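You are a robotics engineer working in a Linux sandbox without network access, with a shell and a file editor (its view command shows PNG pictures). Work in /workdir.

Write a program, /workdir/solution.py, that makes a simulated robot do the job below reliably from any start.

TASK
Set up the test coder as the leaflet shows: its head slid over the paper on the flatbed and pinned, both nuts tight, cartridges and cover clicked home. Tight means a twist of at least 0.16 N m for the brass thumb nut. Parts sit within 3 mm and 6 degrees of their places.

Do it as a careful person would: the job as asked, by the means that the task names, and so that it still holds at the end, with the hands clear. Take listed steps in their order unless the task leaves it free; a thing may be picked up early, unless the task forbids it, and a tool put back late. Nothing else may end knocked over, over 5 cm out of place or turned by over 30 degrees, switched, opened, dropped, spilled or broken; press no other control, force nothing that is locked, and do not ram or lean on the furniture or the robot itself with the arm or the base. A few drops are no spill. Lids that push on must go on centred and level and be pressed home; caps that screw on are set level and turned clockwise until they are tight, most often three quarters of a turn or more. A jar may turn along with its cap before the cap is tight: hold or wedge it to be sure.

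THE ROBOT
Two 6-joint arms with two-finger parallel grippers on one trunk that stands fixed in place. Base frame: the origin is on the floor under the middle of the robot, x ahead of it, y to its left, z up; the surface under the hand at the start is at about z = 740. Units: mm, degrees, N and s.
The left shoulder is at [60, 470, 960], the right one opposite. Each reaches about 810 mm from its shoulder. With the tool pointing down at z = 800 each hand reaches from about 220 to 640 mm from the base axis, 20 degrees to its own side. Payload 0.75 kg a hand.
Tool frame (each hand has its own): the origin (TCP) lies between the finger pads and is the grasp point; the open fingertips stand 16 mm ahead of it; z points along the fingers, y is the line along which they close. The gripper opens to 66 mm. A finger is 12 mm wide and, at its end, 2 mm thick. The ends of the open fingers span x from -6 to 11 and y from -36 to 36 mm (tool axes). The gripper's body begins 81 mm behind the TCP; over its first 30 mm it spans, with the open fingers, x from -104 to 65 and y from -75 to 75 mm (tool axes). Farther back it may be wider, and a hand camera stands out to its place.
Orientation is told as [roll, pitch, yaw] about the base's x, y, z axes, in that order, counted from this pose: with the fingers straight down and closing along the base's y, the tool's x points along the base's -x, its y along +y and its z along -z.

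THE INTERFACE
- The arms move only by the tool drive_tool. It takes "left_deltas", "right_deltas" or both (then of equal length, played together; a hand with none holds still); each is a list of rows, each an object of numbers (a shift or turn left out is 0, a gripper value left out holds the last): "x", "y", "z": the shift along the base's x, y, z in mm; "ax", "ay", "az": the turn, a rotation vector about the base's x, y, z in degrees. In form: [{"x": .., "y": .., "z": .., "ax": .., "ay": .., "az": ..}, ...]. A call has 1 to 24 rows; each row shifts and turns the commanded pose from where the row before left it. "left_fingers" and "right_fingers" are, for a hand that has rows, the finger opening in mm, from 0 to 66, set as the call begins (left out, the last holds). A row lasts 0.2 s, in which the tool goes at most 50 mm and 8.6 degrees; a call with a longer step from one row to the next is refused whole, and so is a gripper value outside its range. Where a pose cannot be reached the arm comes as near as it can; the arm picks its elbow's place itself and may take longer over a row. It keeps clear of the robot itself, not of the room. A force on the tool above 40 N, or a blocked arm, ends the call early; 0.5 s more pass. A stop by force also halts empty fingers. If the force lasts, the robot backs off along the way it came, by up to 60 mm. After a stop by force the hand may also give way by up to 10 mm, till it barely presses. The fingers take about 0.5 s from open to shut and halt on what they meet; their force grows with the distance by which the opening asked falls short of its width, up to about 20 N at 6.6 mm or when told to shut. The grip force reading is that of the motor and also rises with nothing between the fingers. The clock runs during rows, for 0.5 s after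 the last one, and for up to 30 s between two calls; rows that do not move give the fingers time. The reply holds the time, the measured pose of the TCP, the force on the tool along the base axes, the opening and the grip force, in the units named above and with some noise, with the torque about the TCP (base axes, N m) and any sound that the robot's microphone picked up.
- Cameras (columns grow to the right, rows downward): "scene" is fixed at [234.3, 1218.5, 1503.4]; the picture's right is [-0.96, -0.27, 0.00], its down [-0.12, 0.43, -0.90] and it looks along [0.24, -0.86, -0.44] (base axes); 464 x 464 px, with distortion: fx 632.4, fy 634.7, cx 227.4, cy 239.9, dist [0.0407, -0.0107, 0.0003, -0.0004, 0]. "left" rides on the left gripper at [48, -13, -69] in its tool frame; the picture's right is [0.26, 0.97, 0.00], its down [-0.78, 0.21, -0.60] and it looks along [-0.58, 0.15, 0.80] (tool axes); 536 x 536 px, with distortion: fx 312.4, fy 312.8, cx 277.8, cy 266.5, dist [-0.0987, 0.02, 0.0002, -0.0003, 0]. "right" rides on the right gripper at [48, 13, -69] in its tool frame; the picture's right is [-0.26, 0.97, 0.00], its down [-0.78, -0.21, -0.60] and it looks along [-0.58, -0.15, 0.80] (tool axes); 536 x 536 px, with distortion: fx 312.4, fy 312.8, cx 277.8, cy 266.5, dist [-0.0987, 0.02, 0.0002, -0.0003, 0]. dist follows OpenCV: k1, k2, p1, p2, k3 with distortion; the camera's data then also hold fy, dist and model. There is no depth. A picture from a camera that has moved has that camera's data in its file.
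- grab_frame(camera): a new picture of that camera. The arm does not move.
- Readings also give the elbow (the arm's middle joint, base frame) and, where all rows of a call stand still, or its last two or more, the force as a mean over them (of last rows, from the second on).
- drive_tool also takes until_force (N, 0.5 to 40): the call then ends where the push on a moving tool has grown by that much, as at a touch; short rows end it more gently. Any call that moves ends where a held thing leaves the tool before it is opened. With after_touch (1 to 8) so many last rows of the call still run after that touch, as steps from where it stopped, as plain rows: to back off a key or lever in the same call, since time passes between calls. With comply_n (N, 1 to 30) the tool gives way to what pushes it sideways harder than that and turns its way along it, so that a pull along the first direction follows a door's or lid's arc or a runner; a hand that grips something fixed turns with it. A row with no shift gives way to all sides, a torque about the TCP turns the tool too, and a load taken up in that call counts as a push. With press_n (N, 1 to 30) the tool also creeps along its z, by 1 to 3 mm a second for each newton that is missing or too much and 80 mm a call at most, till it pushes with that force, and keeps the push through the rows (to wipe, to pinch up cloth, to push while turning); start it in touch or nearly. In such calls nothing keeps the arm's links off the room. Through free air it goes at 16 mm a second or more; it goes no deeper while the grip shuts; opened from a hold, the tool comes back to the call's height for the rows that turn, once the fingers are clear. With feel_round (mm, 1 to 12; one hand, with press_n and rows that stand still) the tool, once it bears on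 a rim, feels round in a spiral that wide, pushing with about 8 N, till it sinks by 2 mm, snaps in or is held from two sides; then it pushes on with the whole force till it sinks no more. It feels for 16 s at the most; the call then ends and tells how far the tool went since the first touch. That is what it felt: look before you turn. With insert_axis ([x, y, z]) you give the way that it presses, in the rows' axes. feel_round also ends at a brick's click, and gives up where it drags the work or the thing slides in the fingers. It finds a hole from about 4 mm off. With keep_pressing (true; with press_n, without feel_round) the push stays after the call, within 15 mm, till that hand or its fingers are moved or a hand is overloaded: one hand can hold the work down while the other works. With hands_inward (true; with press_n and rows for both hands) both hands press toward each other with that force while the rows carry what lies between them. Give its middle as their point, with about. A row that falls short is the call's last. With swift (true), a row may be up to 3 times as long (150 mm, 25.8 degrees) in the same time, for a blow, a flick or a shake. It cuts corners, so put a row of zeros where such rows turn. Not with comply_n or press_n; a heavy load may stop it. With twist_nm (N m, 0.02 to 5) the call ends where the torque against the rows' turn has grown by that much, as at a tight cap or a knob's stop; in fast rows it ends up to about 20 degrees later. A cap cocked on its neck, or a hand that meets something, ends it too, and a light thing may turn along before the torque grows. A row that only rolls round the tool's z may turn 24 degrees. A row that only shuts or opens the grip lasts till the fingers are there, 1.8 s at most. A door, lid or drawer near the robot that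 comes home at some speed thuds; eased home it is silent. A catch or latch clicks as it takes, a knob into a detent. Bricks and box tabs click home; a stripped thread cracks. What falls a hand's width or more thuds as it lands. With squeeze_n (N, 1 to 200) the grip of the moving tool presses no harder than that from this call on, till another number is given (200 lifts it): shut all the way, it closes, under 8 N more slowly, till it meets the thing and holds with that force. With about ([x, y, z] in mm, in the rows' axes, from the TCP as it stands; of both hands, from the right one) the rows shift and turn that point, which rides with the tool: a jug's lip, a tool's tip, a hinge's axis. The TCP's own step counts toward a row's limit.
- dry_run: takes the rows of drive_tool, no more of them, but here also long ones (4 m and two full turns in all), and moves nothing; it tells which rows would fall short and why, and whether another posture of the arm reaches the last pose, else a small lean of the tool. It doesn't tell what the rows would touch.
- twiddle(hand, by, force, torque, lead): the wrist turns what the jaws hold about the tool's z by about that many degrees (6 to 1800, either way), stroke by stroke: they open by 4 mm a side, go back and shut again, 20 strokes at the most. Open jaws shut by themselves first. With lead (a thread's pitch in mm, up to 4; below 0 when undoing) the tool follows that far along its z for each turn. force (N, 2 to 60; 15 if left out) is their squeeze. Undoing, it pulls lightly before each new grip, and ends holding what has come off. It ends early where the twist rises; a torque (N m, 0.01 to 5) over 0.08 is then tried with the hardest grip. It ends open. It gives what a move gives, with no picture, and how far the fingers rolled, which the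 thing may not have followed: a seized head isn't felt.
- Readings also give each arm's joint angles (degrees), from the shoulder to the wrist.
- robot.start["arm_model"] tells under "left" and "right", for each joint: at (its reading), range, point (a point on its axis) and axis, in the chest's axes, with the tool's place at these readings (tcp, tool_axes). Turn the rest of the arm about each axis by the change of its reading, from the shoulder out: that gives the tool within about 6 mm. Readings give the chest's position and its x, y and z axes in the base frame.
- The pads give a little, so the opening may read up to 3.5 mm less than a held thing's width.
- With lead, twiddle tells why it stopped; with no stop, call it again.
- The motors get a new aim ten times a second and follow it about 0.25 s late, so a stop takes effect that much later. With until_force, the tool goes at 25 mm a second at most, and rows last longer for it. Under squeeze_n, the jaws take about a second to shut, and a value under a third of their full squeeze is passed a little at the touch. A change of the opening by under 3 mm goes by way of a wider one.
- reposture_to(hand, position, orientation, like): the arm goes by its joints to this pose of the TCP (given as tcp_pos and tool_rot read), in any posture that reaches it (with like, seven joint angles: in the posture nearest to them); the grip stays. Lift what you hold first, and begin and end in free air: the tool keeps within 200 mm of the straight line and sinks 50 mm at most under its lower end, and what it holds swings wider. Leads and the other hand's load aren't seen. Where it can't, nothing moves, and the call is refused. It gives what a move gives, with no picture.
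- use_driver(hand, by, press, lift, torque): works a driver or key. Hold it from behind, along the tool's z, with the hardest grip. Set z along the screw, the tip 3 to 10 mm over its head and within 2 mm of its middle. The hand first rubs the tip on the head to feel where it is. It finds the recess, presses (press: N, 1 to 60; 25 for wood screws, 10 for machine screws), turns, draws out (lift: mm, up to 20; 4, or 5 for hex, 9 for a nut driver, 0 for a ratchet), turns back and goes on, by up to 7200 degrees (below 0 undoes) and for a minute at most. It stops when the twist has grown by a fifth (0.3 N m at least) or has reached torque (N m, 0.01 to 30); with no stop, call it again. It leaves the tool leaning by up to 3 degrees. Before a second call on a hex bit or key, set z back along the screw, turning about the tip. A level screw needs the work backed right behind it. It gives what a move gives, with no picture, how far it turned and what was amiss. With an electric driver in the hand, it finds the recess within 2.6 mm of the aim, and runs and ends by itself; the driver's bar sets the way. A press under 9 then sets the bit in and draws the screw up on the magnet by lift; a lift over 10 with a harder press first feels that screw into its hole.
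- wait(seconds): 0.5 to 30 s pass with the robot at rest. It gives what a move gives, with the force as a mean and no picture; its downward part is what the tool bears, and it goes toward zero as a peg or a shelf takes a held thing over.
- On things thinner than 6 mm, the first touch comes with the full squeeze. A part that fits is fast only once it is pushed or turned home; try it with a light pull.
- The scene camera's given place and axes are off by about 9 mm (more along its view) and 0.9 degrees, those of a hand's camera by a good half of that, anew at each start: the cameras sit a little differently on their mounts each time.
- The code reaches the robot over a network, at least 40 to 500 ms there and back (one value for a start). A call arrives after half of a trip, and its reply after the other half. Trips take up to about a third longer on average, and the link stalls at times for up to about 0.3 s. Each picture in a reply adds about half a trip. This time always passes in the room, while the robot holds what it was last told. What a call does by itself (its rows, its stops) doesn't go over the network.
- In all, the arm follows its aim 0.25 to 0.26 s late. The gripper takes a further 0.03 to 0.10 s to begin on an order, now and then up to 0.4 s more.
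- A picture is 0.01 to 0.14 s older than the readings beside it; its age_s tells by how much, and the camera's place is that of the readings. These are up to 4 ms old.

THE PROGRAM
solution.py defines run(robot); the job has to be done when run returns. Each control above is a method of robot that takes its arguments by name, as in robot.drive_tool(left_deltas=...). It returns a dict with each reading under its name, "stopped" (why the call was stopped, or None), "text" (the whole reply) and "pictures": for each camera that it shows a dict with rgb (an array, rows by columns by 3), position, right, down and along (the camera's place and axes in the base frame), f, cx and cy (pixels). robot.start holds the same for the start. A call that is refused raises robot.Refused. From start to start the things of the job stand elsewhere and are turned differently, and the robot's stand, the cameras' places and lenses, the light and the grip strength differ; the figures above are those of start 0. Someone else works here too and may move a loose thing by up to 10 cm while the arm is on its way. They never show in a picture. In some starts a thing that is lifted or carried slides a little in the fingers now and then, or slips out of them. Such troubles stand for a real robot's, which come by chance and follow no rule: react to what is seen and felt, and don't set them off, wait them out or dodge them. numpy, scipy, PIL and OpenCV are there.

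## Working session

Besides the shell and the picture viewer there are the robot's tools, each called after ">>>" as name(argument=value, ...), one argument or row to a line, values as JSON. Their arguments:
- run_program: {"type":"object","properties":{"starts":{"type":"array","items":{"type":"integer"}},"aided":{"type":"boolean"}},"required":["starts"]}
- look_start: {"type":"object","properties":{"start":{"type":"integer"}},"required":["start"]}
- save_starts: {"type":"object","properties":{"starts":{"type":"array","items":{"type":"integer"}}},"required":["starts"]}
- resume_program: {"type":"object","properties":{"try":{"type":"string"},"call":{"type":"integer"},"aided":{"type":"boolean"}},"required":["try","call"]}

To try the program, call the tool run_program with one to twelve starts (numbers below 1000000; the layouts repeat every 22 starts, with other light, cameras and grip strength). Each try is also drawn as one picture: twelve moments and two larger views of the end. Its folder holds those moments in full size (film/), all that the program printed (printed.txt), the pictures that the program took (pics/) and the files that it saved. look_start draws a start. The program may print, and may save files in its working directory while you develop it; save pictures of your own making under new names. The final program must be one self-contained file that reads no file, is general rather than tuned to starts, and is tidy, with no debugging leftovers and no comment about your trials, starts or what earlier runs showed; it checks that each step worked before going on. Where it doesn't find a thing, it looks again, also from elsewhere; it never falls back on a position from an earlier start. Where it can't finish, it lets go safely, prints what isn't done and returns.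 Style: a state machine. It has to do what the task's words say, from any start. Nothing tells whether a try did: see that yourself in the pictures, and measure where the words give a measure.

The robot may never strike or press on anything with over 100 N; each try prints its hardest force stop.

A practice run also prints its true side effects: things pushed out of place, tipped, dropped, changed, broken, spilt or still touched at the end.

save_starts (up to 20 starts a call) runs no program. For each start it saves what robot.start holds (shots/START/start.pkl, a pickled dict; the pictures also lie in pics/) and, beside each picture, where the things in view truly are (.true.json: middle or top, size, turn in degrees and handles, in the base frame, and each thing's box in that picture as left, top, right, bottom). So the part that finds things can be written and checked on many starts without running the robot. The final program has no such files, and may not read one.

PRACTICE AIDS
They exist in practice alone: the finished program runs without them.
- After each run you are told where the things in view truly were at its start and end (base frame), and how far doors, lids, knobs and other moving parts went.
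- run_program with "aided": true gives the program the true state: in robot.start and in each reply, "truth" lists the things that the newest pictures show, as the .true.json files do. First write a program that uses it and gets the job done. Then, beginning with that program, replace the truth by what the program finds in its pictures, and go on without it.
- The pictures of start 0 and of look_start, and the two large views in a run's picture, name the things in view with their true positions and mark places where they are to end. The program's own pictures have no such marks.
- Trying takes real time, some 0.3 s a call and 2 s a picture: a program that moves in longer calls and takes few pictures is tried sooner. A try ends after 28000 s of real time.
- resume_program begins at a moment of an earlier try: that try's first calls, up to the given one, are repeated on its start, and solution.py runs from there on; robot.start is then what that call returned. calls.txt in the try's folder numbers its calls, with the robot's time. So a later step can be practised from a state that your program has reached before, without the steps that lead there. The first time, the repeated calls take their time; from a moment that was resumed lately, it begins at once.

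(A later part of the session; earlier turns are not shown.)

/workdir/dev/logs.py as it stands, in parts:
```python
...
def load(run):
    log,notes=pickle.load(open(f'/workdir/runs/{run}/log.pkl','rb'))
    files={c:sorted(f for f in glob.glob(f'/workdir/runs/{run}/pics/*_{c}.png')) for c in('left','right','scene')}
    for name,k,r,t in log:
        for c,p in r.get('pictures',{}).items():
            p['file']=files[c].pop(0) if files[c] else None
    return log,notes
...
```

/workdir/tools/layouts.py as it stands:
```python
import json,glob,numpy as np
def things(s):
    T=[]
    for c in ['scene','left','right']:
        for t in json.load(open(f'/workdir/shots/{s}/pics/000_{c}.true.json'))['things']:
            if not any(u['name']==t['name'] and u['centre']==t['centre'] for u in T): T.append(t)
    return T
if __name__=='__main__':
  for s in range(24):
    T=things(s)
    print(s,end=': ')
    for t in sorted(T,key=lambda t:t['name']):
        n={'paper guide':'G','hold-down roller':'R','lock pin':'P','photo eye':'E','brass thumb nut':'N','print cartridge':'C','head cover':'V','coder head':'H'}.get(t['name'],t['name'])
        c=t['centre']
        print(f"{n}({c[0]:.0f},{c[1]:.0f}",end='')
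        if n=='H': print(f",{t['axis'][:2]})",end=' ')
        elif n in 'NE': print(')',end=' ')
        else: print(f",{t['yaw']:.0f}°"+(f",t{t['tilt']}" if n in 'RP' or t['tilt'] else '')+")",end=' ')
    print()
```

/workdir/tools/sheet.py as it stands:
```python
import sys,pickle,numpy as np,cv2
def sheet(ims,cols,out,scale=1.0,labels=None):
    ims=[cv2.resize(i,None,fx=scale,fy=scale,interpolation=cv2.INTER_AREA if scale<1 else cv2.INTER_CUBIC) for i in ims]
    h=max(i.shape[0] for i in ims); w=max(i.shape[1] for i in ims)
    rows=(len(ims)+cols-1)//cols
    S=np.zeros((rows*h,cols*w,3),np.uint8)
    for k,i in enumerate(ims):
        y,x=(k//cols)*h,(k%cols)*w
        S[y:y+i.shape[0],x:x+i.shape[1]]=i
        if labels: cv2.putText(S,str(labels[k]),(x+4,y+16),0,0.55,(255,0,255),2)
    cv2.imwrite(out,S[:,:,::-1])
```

View /workdir/start0/pics/000_scene.png

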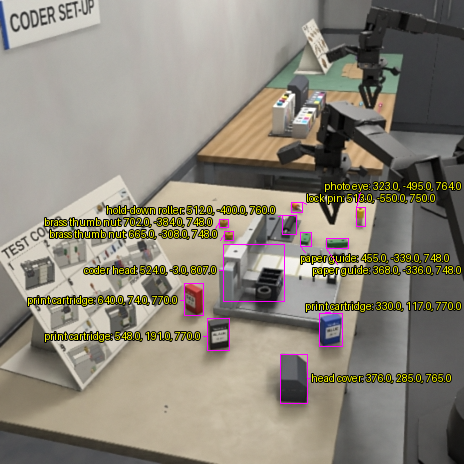

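View /workdir/start0/pics/000_left.png

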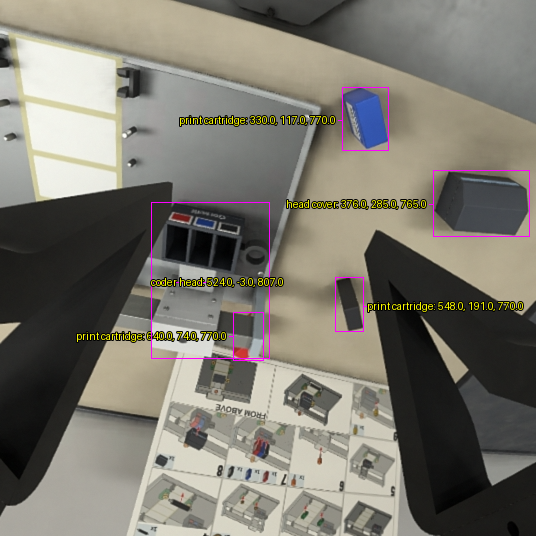

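View /workdir/start0/pics/000_right.png

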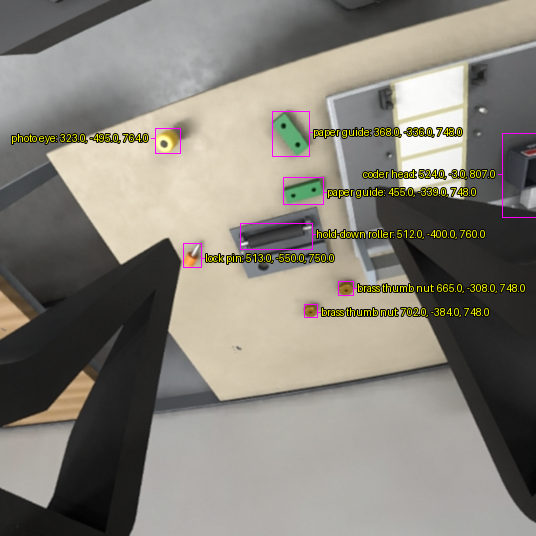

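```bash
cd /workdir; cat shots/0/pics/000_right.true.json | python3 -c "
import json,sys
d=json.load(sys.stdin)
for k,v in d.items():
    if k!='things': print(k,v)
for t in d['things']: print(t)"; python3 -c "
import json
for t in json.load(open('shots/0/pics/000_left.true.json'))['things']: print(t)"; cat runs/008_start2/printed.txt | tail -30; ls runs/006_start20/pics | grep png | tr '\n' ' '; python3 tools/layouts.py | head -22
```

```text
time_s 0.0
{'name': 'paper guide', 'centre': [455.0, -339.0, 748.0], 'size': [22.0, 56.0, 16.0], 'yaw': -179.0, 'tilt': 0, 'foot_top_z': [740.0, 756.0], 'box': [283, 177, 323, 204]}
{'name': 'paper guide', 'centre': [368.0, -336.0, 748.0], 'size': [22.0, 56.0, 16.0], 'yaw': -68.0, 'tilt': 0, 'foot_top_z': [740.0, 756.0], 'box': [272, 111, 309, 156]}
{'name': 'hold-down roller', 'centre': [512.0, -400.0, 760.0], 'size': [121.0, 22.0, 22.0], 'yaw': -90.0, 'tilt': 15, 'foot_top_z': [746.0, 773.0], 'box': [240, 223, 312, 249]}
{'name': 'lock pin', 'centre': [513.0, -550.0, 750.0], 'size': [20.0, 20.0, 50.0], 'yaw': 41.0, 'tilt': 90, 'foot_top_z': [740.0, 760.0], 'box': [183, 243, 201, 267]}
{'name': 'photo eye', 'centre': [323.0, -495.0, 764.0], 'size': [24.0, 24.0, 48.0], 'yaw': 35.0, 'tilt': 0, 'foot_top_z': [740.0, 788.0], 'box': [155, 128, 180, 153]}
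{'name': 'brass thumb nut', 'centre': [702.0, -384.0, 748.0], 'size': [26.0, 26.0, 17.0], 'yaw': 137.0, 'tilt': 0, 'foot_top_z': [740.0, 757.0], 'box': [304, 304, 317, 317]}
{'name': 'brass thumb nut', 'centre': [665.0, -308.0, 748.0], 'size': [26.0, 26.0, 17.0], 'yaw': -40.0, 'tilt': 0, 'foot_top_z': [740.0, 757.0], 'box': [338, 281, 353, 295]}
{'name': 'print cartridge', 'centre': [548.0, 191.0, 770.0], 'size': [20.0, 40.0, 60.0], 'yaw': -59.0, 'tilt': 0, 'foot_top_z': [740.0, 800.0]}
{'name': 'print cartridge', 'centre': [330.0, 117.0, 770.0], 'size': [20.0, 40.0, 60.0], 'yaw': 127.0, 'tilt': 0, 'foot_top_z': [740.0, 800.0]}
{'name': 'print cartridge', 'centre': [640.0, 74.0, 770.0], 'size': [20.0, 40.0, 60.0], 'yaw': -120.0, 'tilt': 0, 'foot_top_z': [740.0, 800.0]}
{'name': 'head cover', 'centre': [376.0, 285.0, 765.0], 'size': [77.0, 49.0, 50.0], 'yaw': 101.0, 'tilt': 0, 'foot_top_z': [740.0, 790.0]}
{'name': 'coder head', 'centre': [524.0, -3.0, 807.0], 'handles': [[484.0, -5.0, 790.0]], 'moves': 'slides', 'axis': [0.0, -1.0, 0.0], 'now': 0.0, 'shut_open': [0.0, 215.0], 'box': [502, 133, 567, 217]}
{'name': 'paper guide', 'centre': [455.0, -339.0, 748.0], 'size': [22.0, 56.0, 16.0], 'yaw': -179.0, 'tilt': 0, 'foot_top_z': [740.0, 756.0]}
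{'name': 'paper guide', 'centre': [368.0, -336.0, 748.0], 'size': [22.0, 56.0, 16.0], 'yaw': -68.0, 'tilt': 0, 'foot_top_z': [740.0, 756.0]}
{'name': 'hold-down roller', 'centre': [512.0, -400.0, 760.0], 'size': [121.0, 22.0, 22.0], 'yaw': -90.0, 'tilt': 15, 'foot_top_z': [746.0, 773.0]}
{'name': 'lock pin', 'centre': [513.0, -550.0, 750.0], 'size': [20.0, 20.0, 50.0], 'yaw': 41.0, 'tilt': 90, 'foot_top_z': [740.0, 760.0]}
{'name': 'photo eye', 'centre': [323.0, -495.0, 764.0], 'size': [24.0, 24.0, 48.0], 'yaw': 35.0, 'tilt': 0, 'foot_top_z': [740.0, 788.0]}
{'name': 'brass thumb nut', 'centre': [702.0, -384.0, 748.0], 'size': [26.0, 26.0, 17.0], 'yaw': 137.0, 'tilt': 0, 'foot_top_z': [740.0, 757.0]}
{'name': 'brass thumb nut', 'centre': [665.0, -308.0, 748.0], 'size': [26.0, 26.0, 17.0], 'yaw': -40.0, 'tilt': 0, 'foot_top_z': [740.0, 757.0]}
{'name': 'print cartridge', 'centre': [548.0, 191.0, 770.0], 'size': [20.0, 40.0, 60.0], 'yaw': -59.0, 'tilt': 0, 'foot_top_z': [740.0, 800.0], 'box': [335, 277, 363, 331]}
{'name': 'print cartridge', 'centre': [330.0, 117.0, 770.0], 'size': [20.0, 40.0, 60.0], 'yaw': 127.0, 'tilt': 0, 'foot_top_z': [740.0, 800.0], 'box': [342, 87, 388, 150]}
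{'name': 'print cartridge', 'centre': [640.0, 74.0, 770.0], 'size': [20.0, 40.0, 60.0], 'yaw': -120.0, 'tilt': 0, 'foot_top_z': [740.0, 800.0], 'box': [233, 312, 263, 360]}
{'name': 'head cover', 'centre': [376.0, 285.0, 765.0], 'size': [77.0, 49.0, 50.0], 'yaw': 101.0, 'tilt': 0, 'foot_top_z': [740.0, 790.0], 'box': [433, 170, 529, 236]}
{'name': 'coder head', 'centre': [524.0, -3.0, 807.0], 'handles': [[484.0, -5.0, 790.0]], 'moves': 'slides', 'axis': [0.0, -1.0, 0.0], 'now': 0.0, 'shut_open': [0.0, 215.0], 'box': [151, 202, 269, 358]}
000_left.png 000_right.png 000_scene.png 003_left.png 006_left.png 008_left.png 010_left.png 013_left.png 015_left.png 018_left.png 020_left.png 023_left.png 025_left.png 027_left.png 030_left.png 032_right.png 035_right.png 037_right.png 040_right.png 042_right.png 045_right.png 048_right.png 050_right.png 053_right.png 055_right.png 058_right.png 0: N(702,-384) N(665,-308) H(524,-3,[0.0, -1.0]) V(376,285,101°) R(512,-400,-90°,t15) P(513,-550,41°,t90) G(455,-339,-179°) G(368,-336,-68°) E(323,-495) C(548,191,-59°) C(330,117,127°) C(640,74,-120°) 
1: N(721,-194) N(490,-427) H(524,97,[0.0, -1.0]) V(473,468,-32°) R(512,-300,-90°,t15) P(643,-318,-8°,t90) G(333,-373,64°) G(378,-305,75°) E(368,-254) C(509,314,129°) C(398,329,41°) C(498,235,-18°) 
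2: N(339,-416) N(374,-223) H(474,147,[0.0, -1.0]) V(471,315,-141°) R(462,-250,-90°,t15) P(386,-333,-156°,t90) G(663,-130,-7°) G(328,-293,-160°) E(685,-287) C(289,411,-166°) C(295,352,-61°) C(621,-31,38°) 
3: N(396,-518) N(679,-498) H(474,-53,[0.0, -1.0]) V(432,259,-137°) R(462,-450,-90°,t15) P(600,-93,141°,t90) G(602,-327,93°) G(392,-374,104°) E(333,-417) C(550,103,32°) C(348,102,-26°) C(672,-112,87°) 
4: N(382,-532) N(391,-383) H(524,47,[0.0, -1.0]) V(542,201,-9°) R(512,-350,-90°,t15) P(642,-364,-85°,t90) G(325,-268,82°) G(409,-325,59°) E(695,-438) C(641,19,82°) C(378,245,151°) C(498,328,-130°) 
5: N(398,-313) N(379,-197) H(474,147,[0.0, -1.0]) V(328,312,134°) R(462,-250,-90°,t15) P(383,-177,-89°,t90) G(721,-245,19°) G(346,-416,130°) E(597,-219) C(447,284,-19°) C(325,504,-36°) C(383,441,109°) 
6: N(377,-539) N(311,-326) H(474,47,[0.0, -1.0]) V(508,232,119°) R(462,-350,-90°,t15) P(461,-505,-26°,t90) G(395,-314,157°) G(637,-191,45°) E(268,-222) C(342,245,126°) C(366,176,50°) C(630,25,36°) 
7: N(359,-226) N(309,-258) H(474,97,[0.0, -1.0]) V(539,311,1°) R(462,-300,-90°,t15) P(598,33,-124°,t90) G(351,-349,-162°) G(626,-230,-37°) E(331,-447) C(504,229,174°) C(437,243,76°) C(385,346,-110°) 
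8: N(374,-351) N(668,-217) H(474,147,[0.0, -1.0]) V(431,479,91°) R(462,-250,-90°,t15) P(283,-170,99°,t90) G(609,-273,163°) G(366,-184,-73°) E(426,-391) C(414,286,-71°) C(487,323,26°) C(317,456,86°) 
9: N(394,-68) N(321,-164) H(474,247,[0.0, -1.0]) V(563,396,87°) R(462,-150,-90°,t15) P(316,-303,-124°,t90) G(284,-84,117°) G(322,-210,93°) E(568,-223) C(339,384,150°) C(597,297,96°) C(314,609,-37°) 
10: N(678,-201) N(307,-228) H(524,97,[0.0, -1.0]) V(617,363,32°) R(512,-300,-90°,t15) P(389,-205,31°,t90) G(395,-260,88°) G(427,-346,14°) E(321,-180) C(692,175,150°) C(299,97,4°) C(437,243,-3°) 
11: N(255,-124) N(678,-320) H(474,147,[0.0, -1.0]) V(545,406,159°) R(462,-250,-90°,t15) P(282,-260,-37°,t90) G(436,-385,-177°) G(365,-199,122°) E(387,-268) C(297,336,137°) C(329,268,-21°) C(412,287,156°) 
12: N(393,-243) N(379,-330) H(474,147,[0.0, -1.0]) V(529,381,-122°) R(462,-250,-90°,t15) P(346,-189,170°,t90) G(615,-204,-166°) G(470,-415,-65°) E(328,-365) C(443,314,179°) C(375,411,115°) C(244,1,0°) 
13: N(375,-405) N(636,-363) H(524,-3,[0.0, -1.0]) V(599,190,70°) R(512,-400,-90°,t15) P(514,-296,96°,t90) G(399,-467,9°) G(548,-594,-80°) E(347,-323) C(474,107,-131°) C(312,77,174°) C(352,309,7°) 
14: N(544,-463) N(295,-321) H(474,47,[0.0, -1.0]) V(356,269,-153°) R(462,-350,-90°,t15) P(599,-88,64°,t90) G(647,-210,4°) G(377,-408,-66°) E(275,-236) C(398,169,123°) C(319,367,-61°) C(499,179,26°) 
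15: N(447,-384) N(641,-289) H(474,147,[0.0, -1.0]) V(399,390,-142°) R(462,-250,-90°,t15) P(602,-350,-40°,t90) G(365,-205,95°) E(352,-277) C(285,437,-40°) C(421,469,83°) C(605,42,-165°) 
16: N(350,-54) N(536,-215) H(474,347,[0.0, -1.0]) V(654,223,-95°) R(462,-50,-90°,t15) P(372,-144,133°,t90) G(648,81,24°) E(288,-92) C(437,644,-12°) C(281,442,130°) C(373,561,-60°) 
17: N(310,-276) N(283,-198) H(474,147,[0.0, -1.0]) V(306,385,125°) R(462,-250,-90°,t15) P(407,-156,-19°,t90) G(270,-344,-13°) G(449,-397,-134°) E(580,-233) C(576,96,-170°) C(388,372,107°) C(456,405,10°) 
18: N(304,119) N(363,-80) H(524,247,[0.0, -1.0]) V(423,469,-88°) R(512,-150,-90°,t15) G(396,-293,86°) G(412,-177,-107°) E(477,-293) C(518,409,167°) C(413,556,-179°) C(638,360,-170°) 
19: N(282,-263) N(611,-238) H(474,147,[0.0, -1.0]) V(378,366,-106°) R(462,-250,-90°,t15) G(323,-184,-160°) G(381,-263,-25°) E(297,-312) C(592,160,-171°) C(395,454,26°) C(287,531,-112°) 
20: N(581,-209) N(322,-189) H(474,147,[0.0, -1.0]) V(388,449,128°) R(462,-250,-90°,t15) leaflet(686,298,-91°) P(582,-129,-13°,t90) G(479,-145,-84°) G(342,-317,-85°) E(369,-188) C(353,325,33°) C(473,293,-66°) C(416,253,-19°) 
21: N(383,-400) N(393,-286) H(474,47,[0.0, -1.0]) V(486,223,64°) R(462,-350,-90°,t15) P(460,-536,-168°,t90) G(305,-290,173°) G(676,-227,115°) E(312,-360) C(337,189,126°) C(287,257,-104°) C(451,321,-31°) 
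```

```bash
cd /workdir; ls runs/004_start20/pics runs/005_start20/pics runs/007_start20/pics | grep png | tr '\n' ' '; python3 -c "
import sys,glob,cv2; sys.path.insert(0,'tools')
from sheet import sheet
fs=sorted(glob.glob('runs/006_start20/pics/*_left.png'))[1:]+sorted(glob.glob('runs/006_start20/pics/*_right.png'))[1:]
sheet([cv2.imread(f)[::-1,::-1,::-1] for f in fs],6,'view/a.png',0.55,[f[-13:-4] for f in fs])"
```

```text
000_left.png 000_right.png 000_scene.png 002_left.png 004_left.png 007_left.png 009_left.png 011_left.png 014_left.png 016_left.png 000_left.png 000_right.png 000_scene.png 003_left.png 006_left.png 008_left.png 010_left.png 013_left.png 015_left.png 017_left.png 000_left.png 000_right.png 000_scene.png 205_left.png 207_left.png 209_left.png 211_left.png 
```

View /workdir/view/a.png

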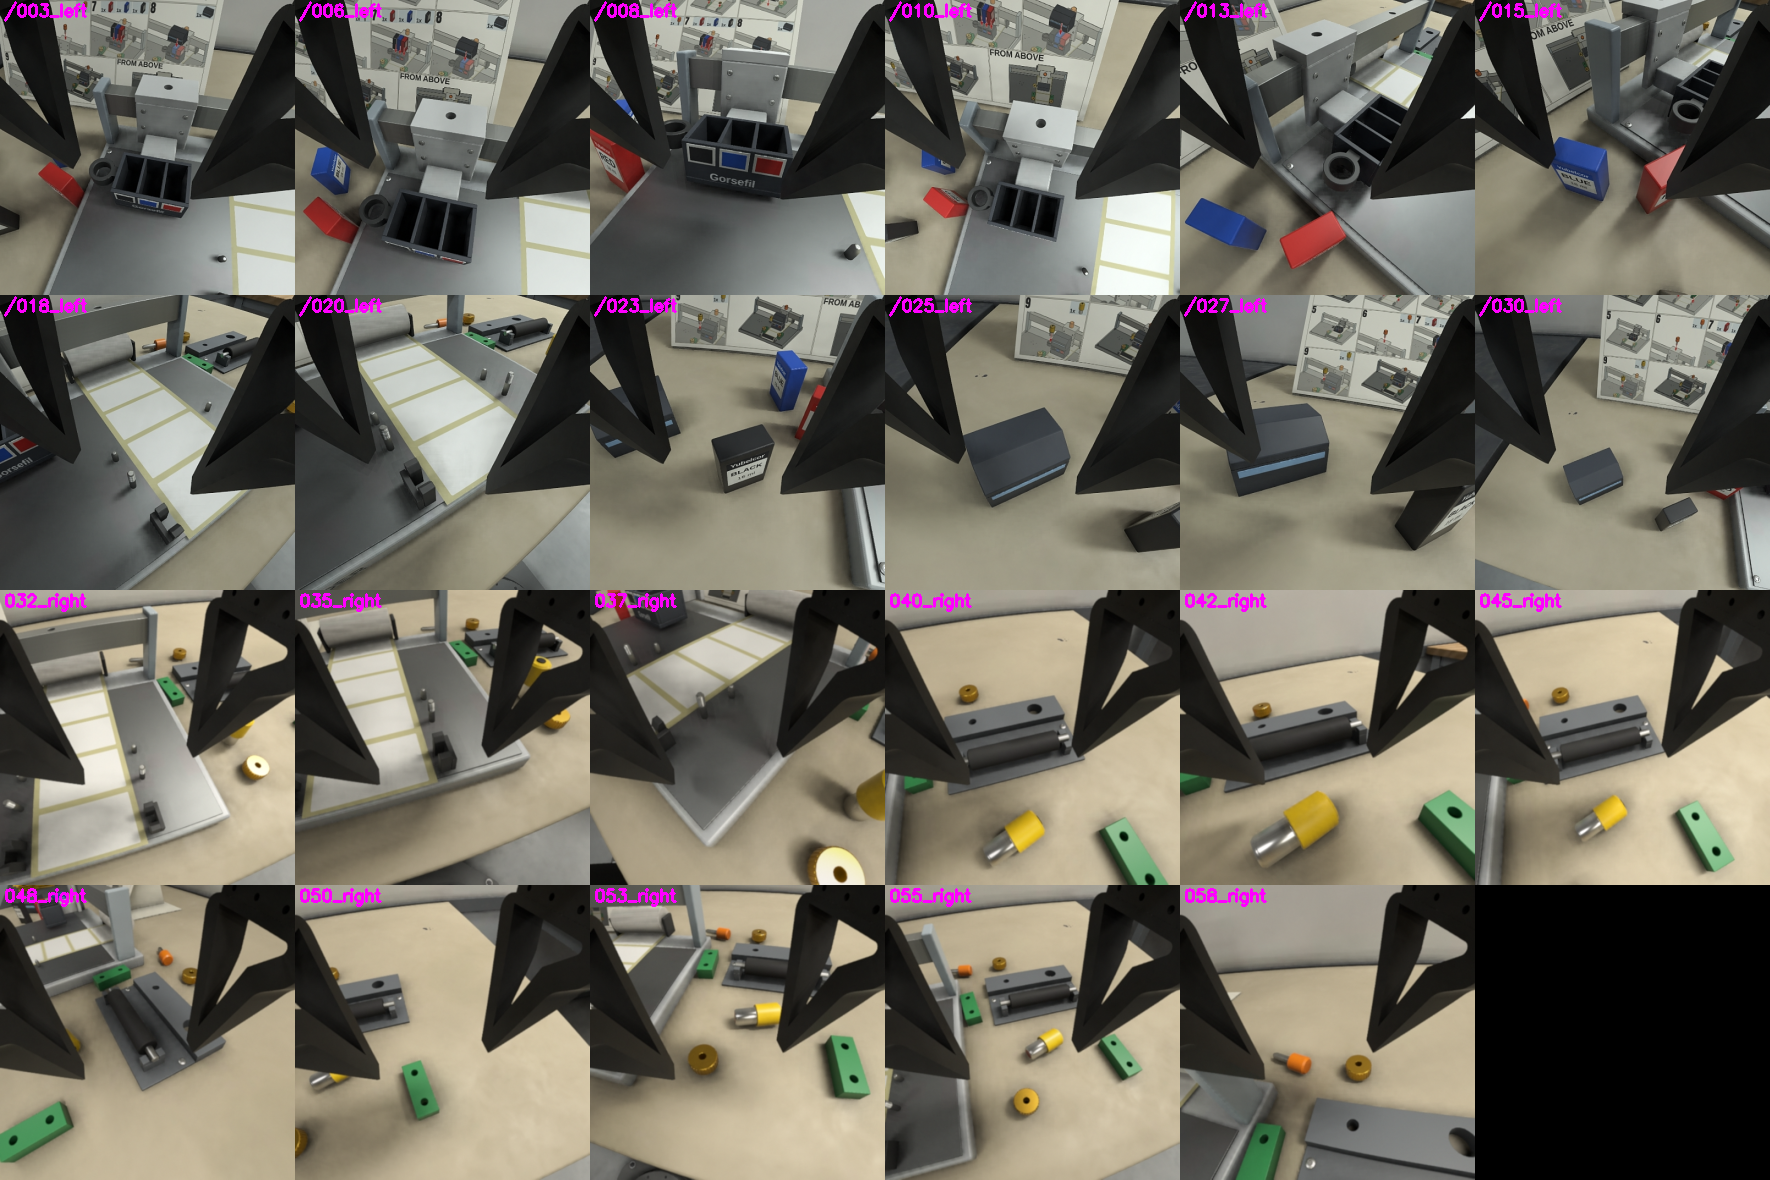

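```bash
cd /workdir; python3 -c "
import sys,glob,cv2; sys.path.insert(0,'tools')
from sheet import sheet
fs=sorted(glob.glob('runs/005_start20/pics/*_left.png'))[1:7]
sheet([cv2.imread(f)[::-1,::-1,::-1] for f in fs],3,'view/a.png',1.15,[f[-13:-4] for f in fs])"
```

```text
(no output)
```

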